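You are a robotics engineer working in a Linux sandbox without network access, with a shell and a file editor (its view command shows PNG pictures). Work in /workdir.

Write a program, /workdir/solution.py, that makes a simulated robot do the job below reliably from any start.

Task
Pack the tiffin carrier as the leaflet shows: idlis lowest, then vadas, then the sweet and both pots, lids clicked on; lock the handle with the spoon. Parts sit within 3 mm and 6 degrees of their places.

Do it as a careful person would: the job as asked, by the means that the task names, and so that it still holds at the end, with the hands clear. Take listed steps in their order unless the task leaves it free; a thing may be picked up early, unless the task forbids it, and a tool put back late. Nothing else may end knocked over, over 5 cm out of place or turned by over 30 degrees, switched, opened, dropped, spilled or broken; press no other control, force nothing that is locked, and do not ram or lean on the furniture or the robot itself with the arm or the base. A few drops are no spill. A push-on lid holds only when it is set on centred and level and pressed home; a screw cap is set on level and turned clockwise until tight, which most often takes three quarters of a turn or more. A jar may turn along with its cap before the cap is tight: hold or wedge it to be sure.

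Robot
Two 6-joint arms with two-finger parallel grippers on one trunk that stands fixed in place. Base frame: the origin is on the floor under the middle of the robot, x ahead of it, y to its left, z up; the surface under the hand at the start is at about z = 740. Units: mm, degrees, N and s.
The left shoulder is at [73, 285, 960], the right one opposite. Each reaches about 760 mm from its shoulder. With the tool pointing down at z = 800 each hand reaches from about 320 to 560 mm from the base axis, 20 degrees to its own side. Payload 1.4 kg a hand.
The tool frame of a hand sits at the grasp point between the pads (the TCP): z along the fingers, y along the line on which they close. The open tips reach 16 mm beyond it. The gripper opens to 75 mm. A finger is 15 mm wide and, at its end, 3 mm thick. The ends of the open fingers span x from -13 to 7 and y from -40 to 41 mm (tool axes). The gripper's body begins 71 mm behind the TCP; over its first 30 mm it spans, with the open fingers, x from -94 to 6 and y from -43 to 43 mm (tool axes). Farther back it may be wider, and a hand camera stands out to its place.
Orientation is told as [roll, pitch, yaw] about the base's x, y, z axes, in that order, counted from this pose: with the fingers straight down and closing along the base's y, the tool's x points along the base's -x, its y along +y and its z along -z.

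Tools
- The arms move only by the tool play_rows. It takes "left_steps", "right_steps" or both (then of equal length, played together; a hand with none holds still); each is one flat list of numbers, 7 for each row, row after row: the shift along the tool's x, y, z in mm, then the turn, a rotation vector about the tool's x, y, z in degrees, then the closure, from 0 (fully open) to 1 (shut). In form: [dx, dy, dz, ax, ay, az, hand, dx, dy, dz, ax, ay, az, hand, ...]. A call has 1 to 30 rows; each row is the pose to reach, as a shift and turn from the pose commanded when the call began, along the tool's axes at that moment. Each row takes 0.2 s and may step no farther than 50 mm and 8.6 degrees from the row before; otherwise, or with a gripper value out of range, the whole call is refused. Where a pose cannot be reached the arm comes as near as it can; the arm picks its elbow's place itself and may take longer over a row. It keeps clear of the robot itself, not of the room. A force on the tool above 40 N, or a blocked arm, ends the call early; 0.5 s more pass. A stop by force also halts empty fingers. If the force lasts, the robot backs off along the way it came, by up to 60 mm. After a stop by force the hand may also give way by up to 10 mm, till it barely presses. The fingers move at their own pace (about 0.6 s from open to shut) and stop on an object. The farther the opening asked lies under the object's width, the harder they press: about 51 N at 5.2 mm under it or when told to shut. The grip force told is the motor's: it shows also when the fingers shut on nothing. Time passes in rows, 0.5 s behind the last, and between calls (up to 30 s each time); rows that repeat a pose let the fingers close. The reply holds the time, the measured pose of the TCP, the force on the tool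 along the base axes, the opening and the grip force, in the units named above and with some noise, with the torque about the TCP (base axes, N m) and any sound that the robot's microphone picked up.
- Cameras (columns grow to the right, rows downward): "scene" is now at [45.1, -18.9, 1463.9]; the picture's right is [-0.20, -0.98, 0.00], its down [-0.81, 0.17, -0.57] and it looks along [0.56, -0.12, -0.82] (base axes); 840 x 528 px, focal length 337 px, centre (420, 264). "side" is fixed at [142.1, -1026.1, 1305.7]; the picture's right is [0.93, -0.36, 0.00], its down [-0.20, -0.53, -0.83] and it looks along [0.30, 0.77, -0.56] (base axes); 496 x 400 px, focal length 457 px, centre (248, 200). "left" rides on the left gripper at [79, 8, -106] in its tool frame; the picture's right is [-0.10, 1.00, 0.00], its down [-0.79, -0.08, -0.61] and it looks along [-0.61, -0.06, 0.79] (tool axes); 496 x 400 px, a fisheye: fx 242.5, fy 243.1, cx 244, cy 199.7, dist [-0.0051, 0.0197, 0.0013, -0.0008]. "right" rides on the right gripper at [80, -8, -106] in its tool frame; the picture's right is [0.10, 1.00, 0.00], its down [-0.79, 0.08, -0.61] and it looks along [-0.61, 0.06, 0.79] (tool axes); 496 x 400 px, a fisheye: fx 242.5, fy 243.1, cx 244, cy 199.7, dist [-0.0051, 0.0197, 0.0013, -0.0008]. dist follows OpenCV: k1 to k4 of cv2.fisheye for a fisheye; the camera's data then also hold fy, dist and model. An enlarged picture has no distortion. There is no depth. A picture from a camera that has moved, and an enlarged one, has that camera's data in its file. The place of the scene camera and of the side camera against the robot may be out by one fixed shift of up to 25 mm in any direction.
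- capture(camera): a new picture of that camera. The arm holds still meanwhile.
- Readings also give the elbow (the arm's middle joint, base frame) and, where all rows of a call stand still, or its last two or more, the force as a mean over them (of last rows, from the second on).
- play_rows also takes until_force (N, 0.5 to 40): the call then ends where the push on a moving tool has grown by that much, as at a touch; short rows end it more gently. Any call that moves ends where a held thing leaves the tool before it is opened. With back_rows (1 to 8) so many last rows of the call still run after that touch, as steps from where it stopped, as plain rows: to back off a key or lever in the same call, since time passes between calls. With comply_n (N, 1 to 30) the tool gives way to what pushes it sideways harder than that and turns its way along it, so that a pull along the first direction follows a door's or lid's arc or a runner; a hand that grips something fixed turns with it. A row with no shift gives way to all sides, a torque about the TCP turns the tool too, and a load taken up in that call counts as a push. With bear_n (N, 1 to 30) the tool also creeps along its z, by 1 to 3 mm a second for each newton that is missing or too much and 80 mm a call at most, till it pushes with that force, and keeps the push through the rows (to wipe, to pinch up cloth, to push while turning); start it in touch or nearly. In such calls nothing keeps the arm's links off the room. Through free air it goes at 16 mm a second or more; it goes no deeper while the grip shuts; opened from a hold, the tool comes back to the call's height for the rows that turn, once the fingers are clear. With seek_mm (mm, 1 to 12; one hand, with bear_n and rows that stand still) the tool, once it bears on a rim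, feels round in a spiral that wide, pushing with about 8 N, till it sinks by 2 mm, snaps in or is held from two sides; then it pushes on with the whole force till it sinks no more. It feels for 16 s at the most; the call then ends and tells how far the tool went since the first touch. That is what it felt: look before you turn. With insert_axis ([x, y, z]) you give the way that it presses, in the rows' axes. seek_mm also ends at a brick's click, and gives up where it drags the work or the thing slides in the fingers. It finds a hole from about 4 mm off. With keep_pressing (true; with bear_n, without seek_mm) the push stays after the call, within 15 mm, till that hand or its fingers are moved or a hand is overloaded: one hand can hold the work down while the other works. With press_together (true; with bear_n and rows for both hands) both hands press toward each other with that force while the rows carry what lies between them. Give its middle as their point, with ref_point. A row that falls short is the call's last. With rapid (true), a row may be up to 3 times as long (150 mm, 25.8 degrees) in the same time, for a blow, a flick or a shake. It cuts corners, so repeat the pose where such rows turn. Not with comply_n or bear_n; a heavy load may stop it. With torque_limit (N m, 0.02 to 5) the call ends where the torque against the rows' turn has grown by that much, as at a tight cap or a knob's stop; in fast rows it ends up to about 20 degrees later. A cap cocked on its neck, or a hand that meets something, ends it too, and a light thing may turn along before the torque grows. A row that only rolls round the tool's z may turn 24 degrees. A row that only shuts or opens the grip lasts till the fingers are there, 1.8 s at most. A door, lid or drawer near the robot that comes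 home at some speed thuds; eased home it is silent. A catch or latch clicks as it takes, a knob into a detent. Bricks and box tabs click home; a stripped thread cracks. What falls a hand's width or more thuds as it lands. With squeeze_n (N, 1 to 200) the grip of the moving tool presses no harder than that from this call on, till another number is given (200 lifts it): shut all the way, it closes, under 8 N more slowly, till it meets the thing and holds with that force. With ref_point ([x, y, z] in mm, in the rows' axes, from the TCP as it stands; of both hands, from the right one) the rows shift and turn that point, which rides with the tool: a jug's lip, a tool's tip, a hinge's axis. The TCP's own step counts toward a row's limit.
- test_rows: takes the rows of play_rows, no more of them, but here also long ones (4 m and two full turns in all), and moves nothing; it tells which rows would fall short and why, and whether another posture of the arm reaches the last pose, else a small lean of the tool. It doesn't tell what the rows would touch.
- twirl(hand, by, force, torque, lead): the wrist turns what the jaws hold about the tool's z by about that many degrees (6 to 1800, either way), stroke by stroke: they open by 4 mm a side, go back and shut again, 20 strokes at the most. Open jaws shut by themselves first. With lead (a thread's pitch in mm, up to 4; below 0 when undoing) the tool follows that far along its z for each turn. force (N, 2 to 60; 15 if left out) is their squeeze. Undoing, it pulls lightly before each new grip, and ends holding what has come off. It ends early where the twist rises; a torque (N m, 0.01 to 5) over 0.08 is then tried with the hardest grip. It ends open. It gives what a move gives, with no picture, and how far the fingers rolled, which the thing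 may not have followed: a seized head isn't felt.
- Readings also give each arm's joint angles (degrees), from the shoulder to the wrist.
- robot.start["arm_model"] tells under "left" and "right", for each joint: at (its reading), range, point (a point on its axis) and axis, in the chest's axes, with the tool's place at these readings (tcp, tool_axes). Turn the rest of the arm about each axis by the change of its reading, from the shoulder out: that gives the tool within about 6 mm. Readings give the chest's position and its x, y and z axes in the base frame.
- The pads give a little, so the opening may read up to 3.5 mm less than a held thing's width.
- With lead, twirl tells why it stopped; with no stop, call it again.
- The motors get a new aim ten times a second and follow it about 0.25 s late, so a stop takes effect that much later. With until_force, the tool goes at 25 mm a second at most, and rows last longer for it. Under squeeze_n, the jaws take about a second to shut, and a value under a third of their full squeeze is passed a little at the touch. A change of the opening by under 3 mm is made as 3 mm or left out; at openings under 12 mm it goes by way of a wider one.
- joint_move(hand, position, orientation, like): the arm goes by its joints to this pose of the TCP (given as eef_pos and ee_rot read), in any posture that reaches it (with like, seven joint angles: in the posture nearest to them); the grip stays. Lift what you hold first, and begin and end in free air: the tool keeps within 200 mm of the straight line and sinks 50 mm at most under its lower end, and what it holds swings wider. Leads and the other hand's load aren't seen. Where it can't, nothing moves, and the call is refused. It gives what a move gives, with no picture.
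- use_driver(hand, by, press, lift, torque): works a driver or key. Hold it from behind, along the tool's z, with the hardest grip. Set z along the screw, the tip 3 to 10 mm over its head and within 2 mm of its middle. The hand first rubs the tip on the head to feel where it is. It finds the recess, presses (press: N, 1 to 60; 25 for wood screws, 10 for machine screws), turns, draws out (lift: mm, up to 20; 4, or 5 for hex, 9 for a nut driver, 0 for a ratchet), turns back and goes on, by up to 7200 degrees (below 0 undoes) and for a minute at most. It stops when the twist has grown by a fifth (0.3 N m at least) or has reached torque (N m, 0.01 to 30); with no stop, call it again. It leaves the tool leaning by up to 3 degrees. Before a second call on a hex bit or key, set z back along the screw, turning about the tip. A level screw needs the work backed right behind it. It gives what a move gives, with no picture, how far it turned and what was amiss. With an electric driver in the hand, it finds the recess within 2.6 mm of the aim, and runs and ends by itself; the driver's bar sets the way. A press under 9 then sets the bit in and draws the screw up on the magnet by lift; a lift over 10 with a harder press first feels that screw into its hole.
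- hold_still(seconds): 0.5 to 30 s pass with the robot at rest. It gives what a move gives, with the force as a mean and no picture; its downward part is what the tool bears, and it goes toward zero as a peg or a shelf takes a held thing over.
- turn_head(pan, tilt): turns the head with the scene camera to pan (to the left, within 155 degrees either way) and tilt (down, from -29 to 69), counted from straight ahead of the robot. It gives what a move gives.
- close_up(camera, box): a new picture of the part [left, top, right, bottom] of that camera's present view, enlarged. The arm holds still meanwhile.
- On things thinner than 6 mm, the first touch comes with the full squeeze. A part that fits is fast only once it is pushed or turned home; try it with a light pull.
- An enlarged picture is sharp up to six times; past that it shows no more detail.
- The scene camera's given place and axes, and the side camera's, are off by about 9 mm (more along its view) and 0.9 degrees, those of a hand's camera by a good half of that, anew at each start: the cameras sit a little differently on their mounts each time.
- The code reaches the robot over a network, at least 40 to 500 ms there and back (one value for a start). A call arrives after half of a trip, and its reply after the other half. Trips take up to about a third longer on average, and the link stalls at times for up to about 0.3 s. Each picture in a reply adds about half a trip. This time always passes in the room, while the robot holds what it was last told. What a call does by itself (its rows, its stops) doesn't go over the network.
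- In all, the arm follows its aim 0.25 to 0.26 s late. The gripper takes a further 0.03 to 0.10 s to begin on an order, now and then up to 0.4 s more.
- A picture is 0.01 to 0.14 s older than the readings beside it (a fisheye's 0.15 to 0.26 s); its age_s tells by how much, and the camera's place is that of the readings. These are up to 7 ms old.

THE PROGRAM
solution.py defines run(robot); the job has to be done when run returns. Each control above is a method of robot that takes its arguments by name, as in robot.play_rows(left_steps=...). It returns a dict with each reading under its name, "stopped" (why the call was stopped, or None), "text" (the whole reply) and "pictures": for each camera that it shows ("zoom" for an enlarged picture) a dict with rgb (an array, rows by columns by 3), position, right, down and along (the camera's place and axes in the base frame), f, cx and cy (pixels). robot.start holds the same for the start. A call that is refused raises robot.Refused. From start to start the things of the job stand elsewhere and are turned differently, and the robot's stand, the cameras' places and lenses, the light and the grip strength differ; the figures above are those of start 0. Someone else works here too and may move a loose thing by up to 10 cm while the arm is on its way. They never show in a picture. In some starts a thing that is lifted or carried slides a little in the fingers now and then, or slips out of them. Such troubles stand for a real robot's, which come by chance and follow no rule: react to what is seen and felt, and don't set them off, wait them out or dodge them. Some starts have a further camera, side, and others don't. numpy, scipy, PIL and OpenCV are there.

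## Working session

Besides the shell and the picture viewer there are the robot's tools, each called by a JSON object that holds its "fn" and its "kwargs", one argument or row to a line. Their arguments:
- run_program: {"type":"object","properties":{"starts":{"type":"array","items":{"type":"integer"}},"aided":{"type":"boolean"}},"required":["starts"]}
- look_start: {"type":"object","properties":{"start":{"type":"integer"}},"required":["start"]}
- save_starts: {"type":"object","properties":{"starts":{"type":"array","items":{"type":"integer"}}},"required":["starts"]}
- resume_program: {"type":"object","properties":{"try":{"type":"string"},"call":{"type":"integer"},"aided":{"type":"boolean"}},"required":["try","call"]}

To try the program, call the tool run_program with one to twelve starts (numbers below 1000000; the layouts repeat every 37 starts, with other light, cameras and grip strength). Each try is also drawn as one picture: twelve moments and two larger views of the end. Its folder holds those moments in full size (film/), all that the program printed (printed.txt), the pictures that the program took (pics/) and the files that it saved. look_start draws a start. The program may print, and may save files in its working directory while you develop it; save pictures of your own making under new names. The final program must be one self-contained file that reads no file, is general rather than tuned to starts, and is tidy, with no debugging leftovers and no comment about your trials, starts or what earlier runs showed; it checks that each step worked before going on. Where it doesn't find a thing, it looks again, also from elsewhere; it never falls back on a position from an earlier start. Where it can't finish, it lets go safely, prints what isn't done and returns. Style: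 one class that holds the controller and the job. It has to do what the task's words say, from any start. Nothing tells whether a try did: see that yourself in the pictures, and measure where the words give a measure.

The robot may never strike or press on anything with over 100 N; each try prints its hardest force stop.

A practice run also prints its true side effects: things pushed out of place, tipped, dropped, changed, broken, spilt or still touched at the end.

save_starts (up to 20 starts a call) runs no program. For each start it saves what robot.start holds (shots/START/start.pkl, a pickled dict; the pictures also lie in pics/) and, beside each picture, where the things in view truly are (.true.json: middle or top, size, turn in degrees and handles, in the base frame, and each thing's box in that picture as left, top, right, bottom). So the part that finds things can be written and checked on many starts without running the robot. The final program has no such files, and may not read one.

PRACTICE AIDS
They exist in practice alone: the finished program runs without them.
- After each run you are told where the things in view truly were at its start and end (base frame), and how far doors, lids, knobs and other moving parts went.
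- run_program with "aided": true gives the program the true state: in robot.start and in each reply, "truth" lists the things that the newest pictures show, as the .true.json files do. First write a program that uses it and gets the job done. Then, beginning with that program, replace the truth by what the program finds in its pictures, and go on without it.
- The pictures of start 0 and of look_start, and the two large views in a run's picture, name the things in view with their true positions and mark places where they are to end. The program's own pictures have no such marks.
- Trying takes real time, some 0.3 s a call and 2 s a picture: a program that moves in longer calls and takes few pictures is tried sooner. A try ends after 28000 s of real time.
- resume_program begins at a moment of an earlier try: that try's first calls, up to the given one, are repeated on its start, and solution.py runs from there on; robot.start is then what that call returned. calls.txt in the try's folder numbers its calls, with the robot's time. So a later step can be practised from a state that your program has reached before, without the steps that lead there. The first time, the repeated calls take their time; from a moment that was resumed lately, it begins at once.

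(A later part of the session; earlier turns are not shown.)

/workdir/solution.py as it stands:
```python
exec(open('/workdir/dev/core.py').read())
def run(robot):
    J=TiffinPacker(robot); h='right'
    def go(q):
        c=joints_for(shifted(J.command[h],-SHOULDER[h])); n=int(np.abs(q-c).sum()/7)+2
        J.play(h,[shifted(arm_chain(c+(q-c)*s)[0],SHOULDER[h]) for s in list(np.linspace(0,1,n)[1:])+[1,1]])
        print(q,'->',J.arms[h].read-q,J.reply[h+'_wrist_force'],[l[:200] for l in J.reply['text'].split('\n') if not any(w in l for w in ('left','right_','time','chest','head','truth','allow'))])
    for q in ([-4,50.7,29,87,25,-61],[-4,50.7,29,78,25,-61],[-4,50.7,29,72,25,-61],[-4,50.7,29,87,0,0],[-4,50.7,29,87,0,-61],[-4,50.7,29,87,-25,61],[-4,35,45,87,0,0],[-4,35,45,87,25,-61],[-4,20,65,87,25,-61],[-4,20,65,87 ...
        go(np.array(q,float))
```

```bash
cd /workdir; cat src/j_job.py
```

```text
    # ------------------------------------------------------------ the job: frame and tins

    def choose(self, kind):
        """The thing that the present step is about: the nearest one of its kind, and the same on a new attempt."""
        if self.current is None:
            self.current = min(self.loose(kind), key=lambda thing: np.linalg.norm(thing.position - self.frame.position))
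        return self.current

    def in_way(self, spaces):
        """How far each thing is from being in the way of the work at the frame's place."""
        (centre, radius), (side, side_radius) = self.keep_free()
        return {thing: min(space(centre)[0] - radius, space(side)[0] - side_radius if thing.shape.height > 26 else self.FREE)
                for thing, space in spaces.items()}

    def spaces(self):
        return {thing: self.view.space([thing], edge=False) for thing in self.things if thing is not self.frame}

    def choose_frame_place(self):
        """Where both arms can work on the frame, with few things in the way."""
        duties = [("left", grip(BACK + [0, 0, height], (2, 13), 90, 30)) for height in (20, 130)]
        duties += [("right", grip(np.array([20, -53, 262]), (-8, -7), 200, 30))]
        duties += [("right", grip(np.array([x, 0, SPOON_SEAT]), (4, 14), 180, 38)) for x in (75, 230)]
        spaces, edge, options = self.spaces(), self.view.space([]), []
        for x, y, yaw in product(range(380, 581, 10), range(-180, 121, 10), (-12, 0, 12, 24, 34)):
            spot = self.frame_place = pose((x, y, TABLE), yaw=heading([x, y] - SHOULDER["left"][:2]) - 90 + yaw)
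            if edge(spot[:3, 3])[0] < 80:
                continue
            gaps = self.in_way(spaces)
            in_way = [thing for thing, gap in gaps.items() if gap < 12]
            if any(not thing.shape.grips or thing.kind in ("idli", "vada") for thing in in_way):
                continue
            margin = min(joint_margin(self.joints(hand, spot @ T)) for hand, T in duties)
            room = min(gap for gap in gaps.values() if gap >= 12)
            if margin > 5 and self.clearance("right", spot @ duties[-1][1], 14, np.zeros((0, 3))) > 20:
                options.append((0.7 * min(margin, 24) + 0.2 * min(room, 40) - 5 * len(in_way) - 0.1 * abs(yaw), spot))
        if not options:
            raise Trouble("no place for the frame within reach of both arms")
        self.frame_place = max(options, key=lambda option: option[0])[1]

    def set_up_frame(self):
        self.current = self.frame
        self.choose_frame_place()
        spot = self.frame_place
        for _ in range(10):
            gaps = self.in_way(self.spaces())
            thing = min((thing for thing in gaps if thing.shape.grips), key=gaps.get)
            if gaps[thing] < 9:
                self.move_aside(thing)
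                continue
            hand, turned = self.fetch(self.frame, lambda: spot, 30)
            self.put_on_table(hand, spot @ turned)
            if np.linalg.norm(self.frame.position - spot[:3, 3]) < 10:
                self.world.rename(self.frame, turned)
                return
        raise Trouble("could not set the frame in its place")

    def lower(self, hand, place, heights, watch, within=0.7):
        """Lowers a load in stages toward its place, lining it up anew at each; returns False if it is held up."""
        for height in heights:
            goal = lambda: raised(self.tool_for(hand, place()), height)
            if self.miss(hand, goal()) > 5 and not self.feel(hand, goal()):
                return False
            for _ in range(3):
                self.world.loosen(self.held[hand], [0.3] * 6)
                watch()
                miss = self.miss(hand, goal())
                self.reach(hand, goal(), within, step=3)
                if miss < 2.5:
                    break
        return True

    def seat(self, hand, place, depth=3.0):
        """Sets the load down from just above its place; returns how far above that it came to rest."""
        goal = self.tool_for(hand, place)
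        self.glide(hand, raised(goal, -depth), step=1.5)
        self.note("seat", self.arms[hand].position - goal[:3, 3])
        return self.arms[hand].position[2] - goal[2, 3]

    def nudged(self):
        """Allows for the frame having slid a little under a touch."""
        self.world.loosen(self.frame, [1.2, 1.2, 0, 0, 0, 0.8])

    def watcher(self, cameras, things, centre, half):
        """A function that measures things from these cameras round a point of the frame; the first must be seen."""
        def watch():
            seen = [thing for camera in cameras for thing in self.look(camera, things, moved(self.frame.pose, centre), half)]
            if things[0] not in seen:
                raise Trouble(f"the {things[0].kind} is not where it was")
        return watch

    def leave_on_frame(self, hand, turned, rise, extra):
        """Lets go of a part of the carrier, which from now on goes with the frame."""
        thing = self.held[hand]
        self.release(hand, rise, extra)
        self.world.attach(thing, self.frame)
        self.world.rename(thing, turned)
        self.world.loosen(thing, [1, 1, 2, 1.5, 1.5, 1])
        self.nudged()

    def confirm_seat(self, thing, seen, height):
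        """Checks that a part was seen lying level in the middle of the frame at this height."""
        off = to_vector(pose(-height * UP) @ thing.local)
        self.note(thing.kind, "off", off)
        if thing not in seen or np.abs(off[:3]).max() > 2.8 or lean(thing.local) > 2.5:
            raise Trouble(f"the {thing.kind} is not seated")
        self.rest_on(thing, self.frame, height)

    def stack_tin(self, level):
        tin, frame = self.choose("tin"), self.frame
        floor = BASE_FLOOR + level * TIN_PITCH
        over = UPRIGHT_TOP - floor
        upright_grips = [grip for grip in tin.shape.grips if lean(grip) > 147]
        hand, turned = self.fetch(tin, lambda: raised(frame.pose, floor), over + 20, grips=upright_grips)
        place = lambda: raised(frame.pose, floor) @ turned

        def watch():
            self.look(hand, [tin, frame])
            if frame not in self.look(hand, [tin, frame] + self.tins[-1:], moved(tin.pose, 10 * UP), 105) and \
                    tin.position[2] > TABLE + UPRIGHT_TOP and not self.look_at("scene", frame):
                raise Trouble("the frame is not where it was")

        self.travel(hand, raised(self.tool_for(hand, place()), over + 20))
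        for _ in range(3):
            if self.lower(hand, place, (over + 18, over + 5, over - 22), watch) and \
                    self.lower(hand, place, (10,), watch, within=1.2):
                break
            self.lift_clear(hand)
            self.nudged()
            self.world.loosen(tin, [2] * 6)
        else:
            raise Trouble("the tin does not go down the uprights")
        self.seat(hand, place())
        self.leave_on_frame(hand, turned, 50, 14)
        self.confirm_seat(tin, self.inspect(hand, tin, [frame]), floor)
        self.buried |= set(self.contents() if self.tins else ())
        self.tins.append(tin)

    def inspect(self, hand, top, others):
        """Looks down on the topmost part and on other things; returns those that were found."""
        centre = moved(top.pose, 0.5 * top.shape.height * UP)
        azimuth = heading(centre - SHOULDER[hand])
        self.travel(hand, self.viewpoint(hand, centre, [aimed(azimuth, tilt)[:, 2] for tilt in (6, 16, 26)], (180, 220, 260)))
        return self.look(hand, [top] + others, centre, 85)

    # ------------------------------------------------------------ the job: what goes into the tins

    def contents(self):
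        return [thing for thing in self.things if thing.parent is self.tins[-1]]

    def set_in(self, thing, support, spot, hands=HANDS):
        """Sets a thing down in the topmost tin, at a spot of that tin or of a pot in it; returns the hand."""
        tin = self.tins[-1]
        over = tin.position[2] + TIN_HEIGHT - moved(support.pose, spot)[2]
        hand, turned = self.fetch(thing, lambda: support.pose @ pose(spot), over + 15, hands)
        place = lambda: support.pose @ pose(spot) @ turned
        self.travel(hand, raised(self.tool_for(hand, place()), over + 12))
        watch = self.watcher([hand], [tin, thing] + self.contents(), tin.local[:3, 3] + 45 * UP, 85)
        if not self.lower(hand, place, (over + 10, 18), watch):
            raise Trouble(f"something is in the way of the {thing.kind}")
        self.reach(hand, raised(self.tool_for(hand, place()), 5), 0.7, step=3)
        self.seat(hand, place(), 1.0)
        self.release(hand, over + 8)
        self.world.attach(thing, tin)
        self.world.loosen(thing, [1.5, 1.5, 2, 3, 3, 1])
        if support is tin:
            self.rest_on(thing, tin, TIN_FLOOR)
        self.nudged()
        return hand

    def check_tin(self, hand, thing):
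        """Measures all that lies in the topmost tin; this thing must be among it."""
        for piece in self.contents():
            self.world.loosen(piece, [1, 1, 0, 0, 0, 0])
        others = [thing] + [piece for piece in self.contents() if piece is not thing]
        if thing not in self.inspect(hand, self.tins[-1], others):
            self.fallen = hand, thing
            raise Trouble(f"the {thing.kind} does not lie in the tin as it should")

    def pusher(self, piece, way, yaw, tilt, side):
        """The pose in which the shut fingertips touch a round piece so as to push it this way."""
        R, shape = aimed(yaw, tilt, side), piece.shape
        tips = FINGERTIPS @ R.T
        lift = 7 - tips[:, 2].min()
        rings = shape.skin[::32]
        ahead = tips @ way + np.interp(tips[:, 2] + lift, rings[:, 2], rings[:, 0], right=-self.FREE)
        touch = tips[ahead > ahead.max() - 0.4].mean(0)
        touch += way * (ahead.max() - touch @ way)
        return pose(piece.position + [-touch[0], -touch[1], lift], R)

    def push(self, hand, piece, spot):
        """Slides a piece toward a spot of its tin with the shut fingers, a long way only in part; False if there is no room."""
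        tin = self.tins[-1]
        aim = lambda: (moved(tin.pose, spot) - piece.position) * [1, 1, 0]
        way, length = unit(aim()), np.linalg.norm(aim())
        length = length if length < 12 else 0.7 * length
        points, best = self.things_skin([piece], piece.position), (0.0, None)
        for facing, tilts in ((180, (36, 41, 46)), (0, (20, 35, 45)), (90, (0, 20, 35)), (-90, (0, 20, 35))):
            for off, tilt, side in product((0, -10, 10, -20, 20), tilts, (0, -7, 7)):
                angles = heading(way) + facing + off, tilt, side
                T = self.pusher(piece, way, *angles)
                stroke = [shifted(T, way * length), shifted(T, -3 * way), raised(T, 25), raised(T, 55)]
                room = min(self.room_along(hand, stroke, 0, points, floor=best[0]), 8) - 0.03 * abs(off)
                best = max(best, (room, angles), key=lambda option: option[0])
        self.note("push", aim(), best[0], np.array(best[1] or 0.0) - [heading(way), 0, 0])
        if best[0] < 0.5:
            return False
        start = lambda: shifted(self.pusher(piece, way, *best[1]), -3 * way)
        self.set_gap(hand, 0, squeeze_n=10)
        self.travel(hand, raised(start(), 55))
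        self.look(hand, [tin], moved(tin.pose, 45 * UP), 85)
        self.reach(hand, raised(start(), 20), 1.0)
        self.look(hand, [tin, piece], moved(tin.pose, 35 * UP), 80)
        self.reach(hand, start(), 0.8, step=3)
        end = shifted(start(), (3 + length) * way)
        self.glide(hand, end, step=1.5)
        self.settle(hand, end, 0.7, 2)
        back = shifted(end, -3 * way)
        self.play(hand, [raised(back, height) for height in (0, 3, 8, 16, 28, 40, 52)])
        self.world.rename(piece, pose(inverse(piece.pose)[:3, :3] @ (length * way)))
        self.world.loosen(piece, np.array([1, 1, 0, 0, 0, 0]) * (1 + 0.15 * length))
        self.nudged()
        return True

    def put_piece(self, kind, spot, start=None):
        """Puts a piece at its spot of the topmost tin.

        Beside the front spots the fingers have no room round a cake: it is set down at start and pushed on.
        """
        piece, tin = self.choose(kind), self.tins[-1]
        hands = ("left",) if kind in ("idli", "vada") else HANDS
        hand = hands[0] if piece.parent is tin else self.set_in(piece, tin, spot if start is None else start, hands)
        for attempt in range(7):
            self.check_tin(hand, piece)
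            off = np.linalg.norm((piece.local[:3, 3] - spot)[:2])
            self.note(kind, "off", piece.local[:3, 3] - spot)
            if off < 1.5 + 0.12 * attempt:
                return
            if not self.push(hand, piece, spot):
                if off < 2.2:
                    return
                hand = self.set_in(piece, tin, spot if start is None else start, hands)
        if off > 2.8:
            raise Trouble(f"the {kind} is not at its place")

    def press(self, cap):
        """Presses a pot's lid straight down with the shut fingers; returns the hand and whether it clicked."""
        top = lambda: moved(cap.pose, cap.shape.height * UP)
        points = self.things_skin([cap], cap.position)

        def rated(hand, yaw, tilt):
            T = grip(top(), (4 if tilt else 0.5, 15), yaw, tilt)
            return min(self.room_along(hand, [raised(T, -5), raised(T, 40)], 0, points), 12) - 0.3 * tilt

        hand, yaw, tilt = max(product(HANDS, range(0, 360, 15), (0, 8, 16, 24, 32)), key=lambda option: rated(*option))
        arm, touch = self.arms[hand], lambda: grip(top(), (4 if tilt else 0.5, 15), yaw, tilt)
        self.make_way(hand)
        self.set_gap(hand, 0, squeeze_n=30)
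        self.travel(hand, raised(touch(), 40))
        self.look(hand, [self.tins[-1], cap], top(), 80)
        self.reach(hand, raised(touch(), 5), 1.0)
        self.glide(hand, raised(touch(), -1), step=1.5)
        self.play(hand, [arm.pose] * 14, bear_n=30, insert_axis=(-UP @ self.command[hand][:3, :3]).tolist())
        clicked = "click" in self.reply["text"]
        self.note("press", hand, tilt, (arm.position - touch()[:3, 3]), self.reply[hand + "_wrist_force"], self.reply["text"][-400:])
        self.glide(hand, raised(arm.pose, 40))
        self.nudged()
        return hand, clicked

    def cap_pot(self, spot):
        cap = self.choose("cap")
        pot = min((thing for thing in self.contents() if thing.kind == "pot"),
                  key=lambda pot: np.linalg.norm(pot.local[:3, 3] - spot))
        for _ in range(3):
            self.check_tin(self.set_in(cap, pot, (CAP_SEAT + 3) * UP), cap)
            self.note("cap on pot", to_vector(inverse(pot.pose) @ cap.pose))
            hand, clicked = self.press(cap)
            self.world.loosen(cap, [1, 1, 3, 2, 2, 0])
            self.check_tin(hand, cap)
            self.note("cap on pot", to_vector(inverse(pot.pose) @ cap.pose))
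            if clicked:
                return
        raise Trouble("a pot's lid does not click on")

    # ------------------------------------------------------------ the job: closing the carrier

    def put_lid(self):
        """The lid only just fits between the uprights: it goes down beside them and slides in."""
        lid, frame = self.choose("lid"), self.frame
        over = UPRIGHT_TOP - LID_SEAT
        hand, turned = self.fetch(lid, lambda: raised(frame.pose, LID_SEAT), over + 15)
        place = lambda aside=0.0: frame.pose @ pose((0, aside, LID_SEAT)) @ turned
        aside = 26 * np.sign(moved(inverse(frame.pose), SHOULDER[hand])[1])
        watch = self.watcher([hand, "scene"], [frame, self.tins[-1], lid], (LID_SEAT + 25) * UP, 100)
        self.travel(hand, raised(self.tool_for(hand, place(aside)), over + 15))
        if not (self.lower(hand, partial(place, aside), (over + 12, 18), watch) and self.lower(hand, place, (14,), watch)):
            raise Trouble("the lid does not go between the uprights")
        self.seat(hand, place())
        self.leave_on_frame(hand, pose(), 45, 12)
        self.confirm_seat(lid, self.inspect(hand, lid, [frame]), LID_SEAT)
        self.buried |= set(self.contents())

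    def watch_from_side(self, busy):
        """Sets the left camera where it sees the near upright's top from the side, clear of the right hand's poses."""
        centre = moved(self.frame.pose, [UPRIGHT_X - 15, 0, SPOON_SEAT])
        ways = [self.frame.pose[:3, :3] @ aimed(yaw, tilt)[:, 2] for yaw in (90, 75) for tilt in (52, 62)]
        avoid = np.vstack([moved(T, GRIPPER_SKIN) for T in busy])
        self.travel("left", self.viewpoint("left", centre, ways, (200, 240, 280), avoid))

    def put_handle(self):
        handle, frame = self.choose("handle"), self.frame
        over = UPRIGHT_TOP - HANDLE_SEAT
        hand, turned = self.fetch(handle, lambda: raised(frame.pose, HANDLE_SEAT), over + 15, ("right",))
        place = lambda: raised(frame.pose, HANDLE_SEAT) @ turned
        self.travel(hand, raised(self.tool_for(hand, place()), over + 15))
        self.watch_from_side([self.tool_for(hand, place())])
        watch = self.watcher([hand, "left"], [frame, handle], [20, 0, UPRIGHT_TOP - 10], 100)
        for _ in range(4):
            if self.lower(hand, place, (over + 10, over + 3), watch, within=0.5) and self.lower(hand, place, (7,), watch, 1.2):
                break
            self.lift_clear(hand)
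            self.nudged()
            self.world.loosen(handle, [2] * 6)
        else:
            raise Trouble("the handle does not go over the uprights")
        self.seat(hand, place())
        self.leave_on_frame(hand, turned, 40, 14)
        centre = moved(frame.pose, HANDLE_SEAT * UP)
        self.confirm_seat(handle, self.look("left", [frame, handle], centre, 100) + self.look(hand, [frame, handle]), HANDLE_SEAT)

    def spoon_at(self, tip, rise=0.0):
        """The spoon's pose on its way through the uprights, by the place of its tip along the frame."""
        return self.frame.pose @ pose((tip + SPOON_TIP, 0, SPOON_SEAT + rise), yaw=180)

    def thread_spoon(self):
        """Takes the spoon by its neck and threads it through both uprights, as far as the fingers let it."""
        spoon, frame, hand = self.choose("spoon"), self.frame, "right"
        neck = [grip(np.array([SPOON_NECK + 8, 0, 3]), (4.5, 13.5), 0, tilt) for tilt in (34, 38)]
        self.fetch(spoon, lambda: self.spoon_at(UPRIGHT_X + 20), 20, (hand,), neck)
        self.travel(hand, self.tool_for(hand, self.spoon_at(UPRIGHT_X + 22, 8)))
        self.watch_from_side([self.tool_for(hand, self.spoon_at(tip)) for tip in (-70, 0, 80)])
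        # Each stop lies just before or just behind something that the tip has to pass.
        stops = ((UPRIGHT_X + 16, 3), (UPRIGHT_X + 5, 1.2), (UPRIGHT_X - 8, 1.2), (34, 1), (-34, 1), (-UPRIGHT_X + 7, 1), (-UPRIGHT_X - 7, 1))
        for tip, rise in stops:
            watch = self.watcher(["left", "scene"], [frame, spoon], [(tip + UPRIGHT_X) / 2 + 15, 0, SPOON_SEAT - 10], 125)
            before = frame.position
            if not self.lower(hand, partial(self.spoon_at, tip, rise), (0,), watch, within=0.6):
                raise Trouble("the spoon does not go through the uprights")
            self.note("spoon", to_vector(inverse(self.spoon_at(tip)) @ spoon.pose), frame.position - before)
        self.leave_on_frame(hand, pose(), 30, 10)

    def push_spoon_home(self):
        spoon, hand = next(thing for thing in self.things if thing.kind == "spoon"), "right"
        bowl = lambda: spoon.pose @ grip(np.array([-75, 0, 4]), (1, 9), 0, 36)
        watch = self.watcher(["left", "scene"], [spoon, self.frame], [40, 0, SPOON_SEAT - 10], 125)
        for _ in range(4):
            self.world.loosen(spoon, [1.5, 0.5, 0.5, 1, 0.5, 0.5])
            watch()
            short = spoon.local[0, 3] - SPOON_HOME
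            self.note("spoon", to_vector(inverse(self.spoon_at(SPOON_HOME - SPOON_TIP)) @ spoon.pose))
            if abs(short) < 1.3:
                return
            self.set_gap(hand, 44)
            self.reach(hand, raised(bowl(), 25), 1.5)
            self.reach(hand, bowl(), 0.7, step=4)
            self.set_gap(hand, 0, squeeze_n=12)
            end = shifted(self.arms[hand].pose, -short * self.frame.pose[:3, 0])
            self.reach(hand, end, 0.6, step=1.5)
            self.set_gap(hand, 44)
            self.glide(hand, raised(end, 30))
            self.world.rename(spoon, pose((short, 0, 0)))
            self.nudged()
        raise Trouble("the spoon is not pushed home")

    # ------------------------------------------------------------ the job as a whole

    def note(self, *words):
        pass

    def get_ready(self):
        for hand in HANDS:
            self.park(hand)
        self.find_all()

    def steps(self):
        """The job in the leaflet's order: what each step is called, and the step."""
        steps = [("finding the parts", self.get_ready),
                 ("checking the hands", lambda: [self.calibrate(hand) for hand in HANDS]),
                 ("the frame", self.set_up_frame)]
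        for level, kind in enumerate(("idli", "vada")):
            steps += [(f"the tin for the {kind}s", partial(self.stack_tin, level)),
                      (f"the first {kind}", partial(self.put_piece, kind, FRONT_LEFT, np.array([-12.6, 15, TIN_FLOOR]))),
                      (f"the second {kind}", partial(self.put_piece, kind, FRONT_RIGHT, np.array([12.6, 15, TIN_FLOOR]))),
                      (f"the third {kind}", partial(self.put_piece, kind, BACK))]
        return steps + [
            ("the top tin", partial(self.stack_tin, 2)),
            ("the sweet", partial(self.put_piece, "laddoo", BACK)),
            ("the first pot", partial(self.put_piece, "pot", FRONT_LEFT)),
            ("the second pot", partial(self.put_piece, "pot", FRONT_RIGHT)),
            ("the first pot's lid", partial(self.cap_pot, FRONT_LEFT)),
            ("the second pot's lid", partial(self.cap_pot, FRONT_RIGHT)),
            ("the carrier's lid", self.put_lid),
            ("the handle", self.put_handle),
            ("threading the spoon", self.thread_spoon),
            ("pushing the spoon home", self.push_spoon_home),
            ("clearing the hands", lambda: [self.park(hand) for hand in HANDS[::-1]])]

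    def empty_hand(self, hand):
        """Draws a hand up from where it works and puts its load, if it has one, on a free spot of the table."""
        thing = self.held[hand]
        if self.arms[hand].position[2] < TABLE + 240:
            self.lift_clear(hand)
        if thing is not None:
            self.make_way(hand)
            way = SimpleNamespace(hand=hand, grip=inverse(thing.local), take_room=self.FREE)
            self.put_on_table(hand, self.way_to_table(thing, [way]).place)

    def find_fallen(self):
        """Looks for a thing that got away: in the topmost tin if it was over that, else on the table."""
        hand, thing = self.fallen
        if self.tins and np.linalg.norm((thing.position - self.frame.position)[:2]) < 70:
            top = self.tins[-1]
            spot = moved(inverse(top.pose), thing.position) * [1, 1, 0]
            heights = {"tin": [TIN_PITCH], "lid": [TIN_PITCH], "handle": [HANDLE_SEAT - top.local[2, 3]], "spoon": []}
            for height in heights.get(thing.kind, [TIN_FLOOR, TIN_FLOOR + 20]):
                yaw = heading((inverse(top.pose) @ thing.pose)[:, 0])
                self.world.put(thing, pose(spot + height * UP, yaw=yaw), [12, 12, 5, 6, 6, 5], top)
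                if thing in self.inspect(hand, top, [thing]):
                    self.world.attach(thing, top if thing.shape.radius < 50 else self.frame)
                    self.fallen = None
                    return
        self.world.attach(thing, None)
        self.find_again(thing)
        self.fallen = None

    def recover(self):
        """Gets both hands empty and clear, and finds out anew where things are."""
        for hand in HANDS:
            self.empty_hand(hand)
        if self.tins:
            self.find_stack()
        if self.fallen:
            self.find_fallen()
        if self.frame:
            self.survey([kind for kind, shape in SHAPES.items() if shape.grips and self.loose(kind)
                         and not (self.tins and kind == "frame")])

    def attempt(self, name, step):
        """Does a step, anew if it goes wrong; returns whether it is done."""
        self.current = None
        for tries in range(self.TRIES):
            try:
                if tries:
                    self.recover()
                step()
                return True
            except (Trouble, self.robot.Refused) as trouble:
                print(f"{name}: {trouble}")
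        return False

    def give_up(self):
        for hand in HANDS:
            for move in (self.empty_hand, self.park):
                try:
                    move(hand)
                except (Trouble, self.robot.Refused) as trouble:
                    print(f"clearing the {hand} hand: {trouble}")

    def pack(self):
        steps = self.steps()
        for done, (name, step) in enumerate(steps):
            if not self.attempt(name, step):
                self.give_up()
                print("Not done: " + ", ".join(name for name, _ in steps[done:]))
                return
        print("The tiffin carrier is packed and locked.")


def run(robot):
    TiffinPacker(robot).pack()
```

```bash
cd /workdir; cat src/e_survey.py; cat dev/go.py dev/debug.py; ls runs dev; nproc
```

```text
# ---------------------------------------------------------------- finding things in the head camera's picture

TABLE_COLOUR = np.array([128.0, 84.0, 64.0])
PALETTE = (("table", (128, 84, 64)), ("table", (84, 58, 44)), ("steel", (205, 208, 195)), ("steel", (140, 142, 126)),
           ("steel", (165, 150, 130)), ("black", (36, 35, 32)), ("black", (58, 58, 54)), ("blue", (52, 106, 190)),
           ("green", (62, 128, 58)), ("chutney", (78, 104, 46)), ("orange", (236, 160, 52)), ("orange", (205, 132, 36)),
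           ("fried", (160, 92, 40)), ("fried", (178, 120, 66)))
ALIKE = {"green": ("green", "chutney"), "chutney": ("green", "chutney")}


def hues(rgb):
    """Colours as hue first and brightness second."""
    return np.log(np.asarray(rgb, np.float32) + 6) @ np.float32([[1, 0, 0], [-1, -1, 0.4], [0, 1, 0]])


class PlanView:
    """A picture of the table, sorted into colours and redrawn from straight above."""
    CELL, LOW, HIGH = 3.0, np.array([150.0, -900.0]), np.array([1050.0, 560.0])

    def __init__(self, lens, camera):
        self.lens, self.camera = lens, camera
        self.cells = np.stack(np.meshgrid(*map(np.arange, self.LOW, self.HIGH, [self.CELL] * 2), indexing="ij"), -1)
        middle = (np.abs(self.cells - [520, -150]) < [180, 420]).all(-1)
        table = np.median(self.redrawn(lens["image"], 0)[middle], axis=0)
        colours = hues(lens["image"] * (TABLE_COLOUR / np.maximum(table, 1)))
        self.nearest = np.linalg.norm(colours[:, :, None] - hues([rgb for _, rgb in PALETTE]), axis=3).argmin(2)
        labels, _ = ndimage.label(ndimage.binary_opening(self.layer("table", 0) > 0.5, iterations=2))
        top = np.argwhere(labels == np.bincount(labels[middle], minlength=2)[1:].argmax() + 1)[:, ::-1]
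        self.top = np.zeros(middle.shape, np.uint8)
        if len(top):
            cv2.fillConvexPoly(self.top, cv2.convexHull(top.astype(np.int32)), 1)

    def redrawn(self, image, height):
        points = np.c_[self.cells.reshape(-1, 2), np.full(self.cells[..., 0].size, TABLE + height)]
        pixels = project(self.lens, moved(inverse(self.camera), points)).reshape(self.cells.shape)
        return cv2.remap(image, (pixels - 0.5).astype(np.float32), None, cv2.INTER_LINEAR)

    def layer(self, colour, height):
        wanted = np.array([name in ALIKE.get(colour, (colour,)) for name, _ in PALETTE], np.float32)
        return self.redrawn(wanted[self.nearest], height)

    def space(self, things, edge=True):
        """A function that tells how far points lie from these things and from the table's edge."""
        free = self.top.copy() if edge else np.ones_like(self.top)
        for thing in things:
            corners = (moved(thing.pose, thing.shape.footprint)[:, :2] - self.LOW)[:, ::-1] / self.CELL
            cv2.fillConvexPoly(free, corners.round().astype(np.int32), 0)
        distance = cv2.distanceTransform(free, cv2.DIST_L2, 5) * self.CELL
        return lambda points: ndimage.map_coordinates(
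            distance, ((np.atleast_2d(points)[:, :2] - self.LOW) / self.CELL).T, order=1)

    def stencil(self, mark, yaw):
        """Weights that count a colour inside a mark's patches and against it round them."""
        half = int(max(np.hypot(*patch[:, :2].T).max() for patch in mark.patches) / self.CELL) + 7
        inside, ignored = np.zeros((2,) + (2 * half + 1,) * 2, np.uint8)
        for canvas, patches in ((inside, mark.patches), (ignored, mark.ignored)):
            for patch in patches:
                corners = (patch @ turn(2, yaw).T)[:, 1::-1] / self.CELL + half
                cv2.fillConvexPoly(canvas, (corners * 16).round().astype(np.int32), 1, shift=4)
        away = cv2.distanceTransform(1 - inside, cv2.DIST_L2, 3) * self.CELL
        ring = (away > 5) & (away < 16) & (ignored == 0)
        return (inside / inside.sum() - ring / ring.sum()).astype(np.float32)

    def candidates(self, mark, count):
        """The places where a mark fits best, as (score, pose on the table)."""
        layer = self.layer(mark.colour, mark.height)
        best, best_yaw = np.zeros_like(layer), np.zeros_like(layer)
        for yaw in mark.yaws:
            scores = cv2.filter2D(layer, -1, self.stencil(mark, yaw), borderType=cv2.BORDER_CONSTANT)
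            best, best_yaw = np.maximum(best, scores), np.where(scores > best, yaw, best_yaw)
        best *= cv2.distanceTransform(np.pad(self.top, 1), cv2.DIST_L2, 3)[1:-1, 1:-1] * self.CELL > mark.inland
        peaks = np.argwhere((best == ndimage.maximum_filter(best, 13)) & (best > 0.25))
        found = []
        for cell in sorted(map(tuple, peaks), key=lambda cell: -best[cell]):
            if len(found) < count and all(np.linalg.norm(self.cells[cell] - T[:2, 3]) > 35 for _, T in found):
                found.append((best[cell], pose(np.r_[self.cells[cell], TABLE], yaw=best_yaw[cell])))
        return found


def best_turn(lens, shape, T):
    """The turn about its own axis with which a shape at T (camera's axes) fits best, and the gain by it."""
    yaws = np.arange(0, shape.period, 3.0)
    scores = [glance(lens, shape, T @ pose(yaw=yaw)) for yaw in yaws]
    return wrap(yaws[np.argmax(scores)], shape.period), max(scores) - scores[0]


def recognise(lens, camera, shape, T):
    """Tries a shape at about this pose in an enlarged picture; returns how well it fits, and its pose."""
    for turned in (0.1, 4.0) if shape.spun else (4.0,):
        fit = match(lens, shape, inverse(camera) @ T, np.diag(np.square([6, 6, 7, 0.6, 0.6, turned])), ())
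        if fit is None:
            return 0.0, T
        T = T @ from_vector(fit.change)
        if turned < 1:
            T = T @ pose(yaw=best_turn(lens, shape, inverse(camera) @ T)[0])
    return fit.score - 0.01 * (fit.change[2] / 7) ** 2, T
# usage: go.py [RUN K] [until=N] [extra=code file]
import sys,pickle,glob
a=[x for x in sys.argv[1:] if '=' not in x]; kw=dict(x.split('=') for x in sys.argv[1:] if '=' in x)
res=None
if a:
    d=glob.glob(f'/workdir/runs/{a[0]}*')[0].split('/')[-1]; res=f'{d}/ck{a[1]}.pkl'
    import re
    for l in open(f'/workdir/runs/{d}/log.txt'):
        m=re.match(r'(STEP %s .*call|END call) (\d+)'%a[1],l)
        if m: print('resume',d,'call',m.group(2)); break
ex=open('/workdir/dev/'+kw['extra']).read() if 'extra' in kw else 'extra=None'
open('/workdir/solution.py','w').write(f"exec(open('/workdir/dev/debug.py').read())\n{ex}\ndef run(robot): debug_run(robot,{res!r},{kw.get('until',99)},extra,{kw.get('tries',5)})\n")
exec(open('/workdir/dev/core.py').read())
import traceback, builtins
_log=[None]
def print(*a,**k):
    if _log[0] is None: builtins.print(*a,**k)
    else: k.pop('file',None); k['flush']=True; builtins.print(*a,file=_log[0],**k)
_TI=Trouble.__init__
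def _ti(s,*a):
    _TI(s,*a)
    if _log[0] is not None: print('   TROUBLE',a[0],'@','/'.join(f.name for f in traceback.extract_stack()[-7:-1]))
Trouble.__init__=_ti
_match=match; LAST=[None,0]
def match(*a,**k):
    LAST[0]=_match(*a,**k); LAST[1]+=1; return LAST[0]
class Counter:
    """counts calls, keeps the newest truth"""
    def __init__(s,robot,n=0): s.r=robot; s.n=n; s.start=robot.start; s.Refused=robot.Refused; s.truth=robot.start.get('truth'); s.t=0; s.pics=0
    def __getattr__(s,name):
        f=getattr(s.r,name)
        def g(**k):
            s.n+=1
            r=f(**k)
            if r.get('truth'): s.truth=r['truth']
            s.t=r.get('time',s.t)
            if r.get('stopped'): print(f'   #{s.n} STOPPED {name}:',r['stopped'])
            for line in r.get('text','').split('\n'):
                if any(w in line.lower() for w in ('sound','click','thud','heard','left the','slip','slid')): print(f'   #{s.n} TEXT',line[:300])
            return r
        return g
def fmt(a,p=1): return '['+' '.join(f'{x:.{p}f}' for x in np.ravel(a))+']'
class Debug(TiffinPacker):
    def name(s,b):
        if b.kind is None: return 'fingers'
        return b.kind+str([t for t in s.things if t.kind==b.kind].index(b))
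    def picture(s,camera,*a,**k):
        lens=super().picture(camera,*a,**k); lens['n']=s.robot.n; lens['over']=np.clip(lens['rgb'].astype(float),0,255).astype(np.uint8).copy(); return lens
    def measure(s,camera,lens,body,shape,screens,*a,**k):
        LAST[0]=None; sp=np.sqrt(np.diag(s.world.spread(body,s.cameras[camera])))
        Tc=inverse(s.cameras[camera].pose)@body.pose; pr=s.world.spread(body,s.cameras[camera]); LAST[1]=0
        r=super().measure(camera,lens,body,shape,screens,*a,**k); f=r or LAST[0]
        if f is not None and body.kind:
            os.makedirs('dbg',exist_ok=True); fn=f"dbg/{lens['n']}.pkl"
            with open(fn,'ab') as fh:
                if fh.tell()==0: pickle.dump({**{k:v for k,v in lens.items() if k not in('rgb','image','over')},'png':cv2.imencode('.png',lens['rgb'])[1]},fh)
                pickle.dump(dict(kind=body.kind,T=Tc,prior=pr,screens=np.float32(screens),after=inverse(s.cameras[camera].pose)@body.pose,ok=r is not None,camera=camera),fh)
        if f is not None:
            print(f"      ~{lens['n']} {camera[0]} {s.name(body)} {'ok' if r else 'REJ'}{LAST[1]} sc {f.score:.2f} sh {f.line.share:.2f} su {f.surprise:.0f} ch {fmt(f.change)} pr {fmt(sp[:3])}")
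            if 'over' in lens:
                draw(lens['over'],f,r is not None); os.makedirs('dbg',exist_ok=True)
                Image.fromarray(lens['over']).save(f"dbg/{lens['n']}.jpg",quality=90)
        return r
    def note(s,*a):
        print(f'   #{s.robot.n} NOTE',*[fmt(x,2) if isinstance(x,np.ndarray) else (f'{x:.2f}' if isinstance(x,float) else x) for x in a],flush=True)
    def settle(s,hand,T,*a,**k):
        n=s.robot.n; m0=s.miss(hand,T); r=super().settle(hand,T,*a,**k)
        if s.robot.n>n: print(f'      #{s.robot.n} settle {hand} {m0:.1f}>{r:.1f} in {s.robot.n-n} off {fmt((T-s.arms[hand].pose)[:3,3])} F {fmt(s.reply[hand+"_wrist_force"])}')
        return r
    def set_gap(s,hand,gap,**o):
        super().set_gap(hand,gap,**o); print(f"      #{s.robot.n} gap {hand} {gap:.0f} {o} -> {s.arms[hand].gap} F {s.reply[hand+'_finger_force']}")
    def take(s,thing,way):
        P=to_polar(way.grip); print(f"  #{s.robot.n} TAKE {s.name(thing)} {way.hand} tilt {P[4]:.0f} side {P[5]:.0f} room {way.take_room:.0f}/{way.put_room:.0f} at {fmt(thing.position,0)}",flush=True)
        r=super().take(thing,way); print(f"  #{s.robot.n} taken {r}"+(f" in hand off {fmt(to_vector(inverse(inverse(way.grip))@thing.local))}" if r else ''),flush=True); return r
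    def travel(s,hand,goal):
        n=s.robot.n; super().travel(hand,goal); print(f"      #{s.robot.n} travel {hand} to {fmt(to_polar(shifted(goal,-SHOULDER[hand])),0)} miss {s.miss(hand,goal):.1f}")
    def report(s,rel=True):
        T=s.robot.truth or []
        f=[t for t in T if t['name']=='tiffin frame']
        for t in s.things:
            c=[x for x in T if KIND.get(x['name'])==t.kind]
            mid=moved(t.pose,[0,0,t.shape.height/2]); d=''
            if c:
                x=min(c,key=lambda x:np.linalg.norm(np.array(x['centre'])-mid)); e=mid-np.array(x['centre'])
                if np.linalg.norm(e)<60: d=fmt(e)+(f" yaw {wrap(heading(t.pose[:,0])-x['yaw'],min(t.shape.period,180)):.1f}" if t.shape.period else '')
            print('     ',s.name(t),fmt(t.position),f'{heading(t.pose[:,0]):.0f}',d)
        for h in HANDS: print('     ',h,'offsets',fmt(s.arms[h].errors[:6]),'shoulder',fmt(to_vector(s.arms[h].parent.local)-np.r_[SHOULDER[h],0,0,0]),'cam',fmt(to_vector(inverse(s.mounts[h])@s.cameras[h].local)))
    def in_frame(s):
        T=s.robot.truth or []; f=[t for t in T if t['name']=='tiffin frame']
        if not f: return
        yaw=heading(s.frame.pose[:,0]); yaw+=wrap(f[0]['yaw']-yaw,180)
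        F=inverse(pose(np.r_[f[0]['centre'][:2],TABLE],yaw=yaw))
        print('   TRUE in frame:',' '.join(f"{KIND.get(t['name'],t['name'])}{fmt(moved(F,t['centre']))}y{wrap(t['yaw']-yaw,180):.0f}t{t['tilt']:.0f}" for t in T if np.linalg.norm(moved(F,t['centre'])[:2])<70))
    def recover(s):
        s.nrec=getattr(s,'nrec',0)+1; print(f'  #{s.robot.n} RECOVER {s.nrec}'); pickle.dump((s.robot.n,-1,s),open(f'ckrec{s.nrec}.pkl','wb')); s.in_frame(); super().recover()
    def __getstate__(s):
        return {k:v for k,v in s.__dict__.items() if k not in ('robot','fields')}
def _body_state(s): return {k:v for k,v in s.__dict__.items() if k!='shape'}
def _body_set(s,d): s.__dict__.update(d); s.shape=SHAPES.get(s.kind)
Body.__getstate__=_body_state; Body.__setstate__=_body_set
import types
_mod=types.ModuleType('tiffin_dev'); sys.modules['tiffin_dev']=_mod
for _c in (Body,Arm,Estimate,PlanView,Debug): _c.__module__='tiffin_dev'; setattr(_mod,_c.__name__,_c)
def load(path,robot=None):
    n,k,J=pickle.load(open(path,'rb')); J.fields=DistanceField(FINGER,1.5),DistanceField(PALM+CAMERA_ARM,3.0)
    for a in ('frame_place','current','fallen'): J.__dict__.setdefault(a,None)
    if robot is not None: J.robot=Counter(robot,n)
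    return k,J
def debug_run(robot,resume=None,until=99,extra=None,tries=5):
    Debug.TRIES=tries
    _log[0]=open('log.txt','w')
    first,J=(0,Debug(Counter(robot))) if resume is None else load('/workdir/runs/'+resume,robot)
    t0=time.time()
    try:
        for k,(name,step) in enumerate(J.steps()):
            if k<first: continue
            pickle.dump((J.robot.n,k,J),open(f'ck{k}.pkl','wb'))
            if k>=until: break
            print(f'STEP {k} {name} call {J.robot.n} t {J.robot.t:.0f} real {time.time()-t0:.0f} cpu {time.process_time():.0f}',flush=True)
            if not J.attempt(name,step): raise RuntimeError('gave up at '+name)
            if k<2: J.report()
            else: J.in_frame()
        print(f'END call {J.robot.n} t {J.robot.t:.0f} real {time.time()-t0:.0f}')
        if extra: extra(J)
    except Exception as e:
        print(traceback.format_exc()); builtins.print('FAILED',repr(e)); pickle.dump((J.robot.n,-1,J),open('ckfail.pkl','wb'))
dev:
__pycache__
batch.py
cal0.py
core.py
core0.py
debug.py
dim.json
dim2.json
exp009.py
fitfinger.py
fr1.py
fr2.py
fr3.py
fr4.py
fr5.py
fric.py
go.py
kin.py
kinfit.py
kinfit2.py
layout0.pkl
layout10.pkl
layout11.pkl
layout13.pkl
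layout16.pkl
layout17.pkl
layout18.pkl
layout3.pkl
layout5.pkl
layout7.pkl
layout8.pkl
layout9.pkl
leaf.py
leaflet.png
mock.py
ortho0.py
outl.py
over.py
plot.py
poses.pkl
replay.py
see.py
shapes0.py
show.py
solids0.py
study.py
study2.py
study3.py
study4.py
study5.py
t_plan.py
t_rec.py
t_spoon.py
x1.py

runs:
002_start0
003_start0
004_start0
004_start37
005_start3
006_start3
007_start0
008_start1
008_start2
008_start4
008_start6
009_start1
009_start2
009_start4
009_start6
010_start0
011_start0
012_start0
013_start0
013_start10
013_start11
013_start13
013_start16
013_start17
013_start18
013_start3
013_start5
013_start7
013_start8
013_start9
014_start0
015_start0
016_start0
017_start0
017_start10
017_start13
017_start5
018_start0
018_start10
018_start13
019_start0
019_start10
020_start0
2
```

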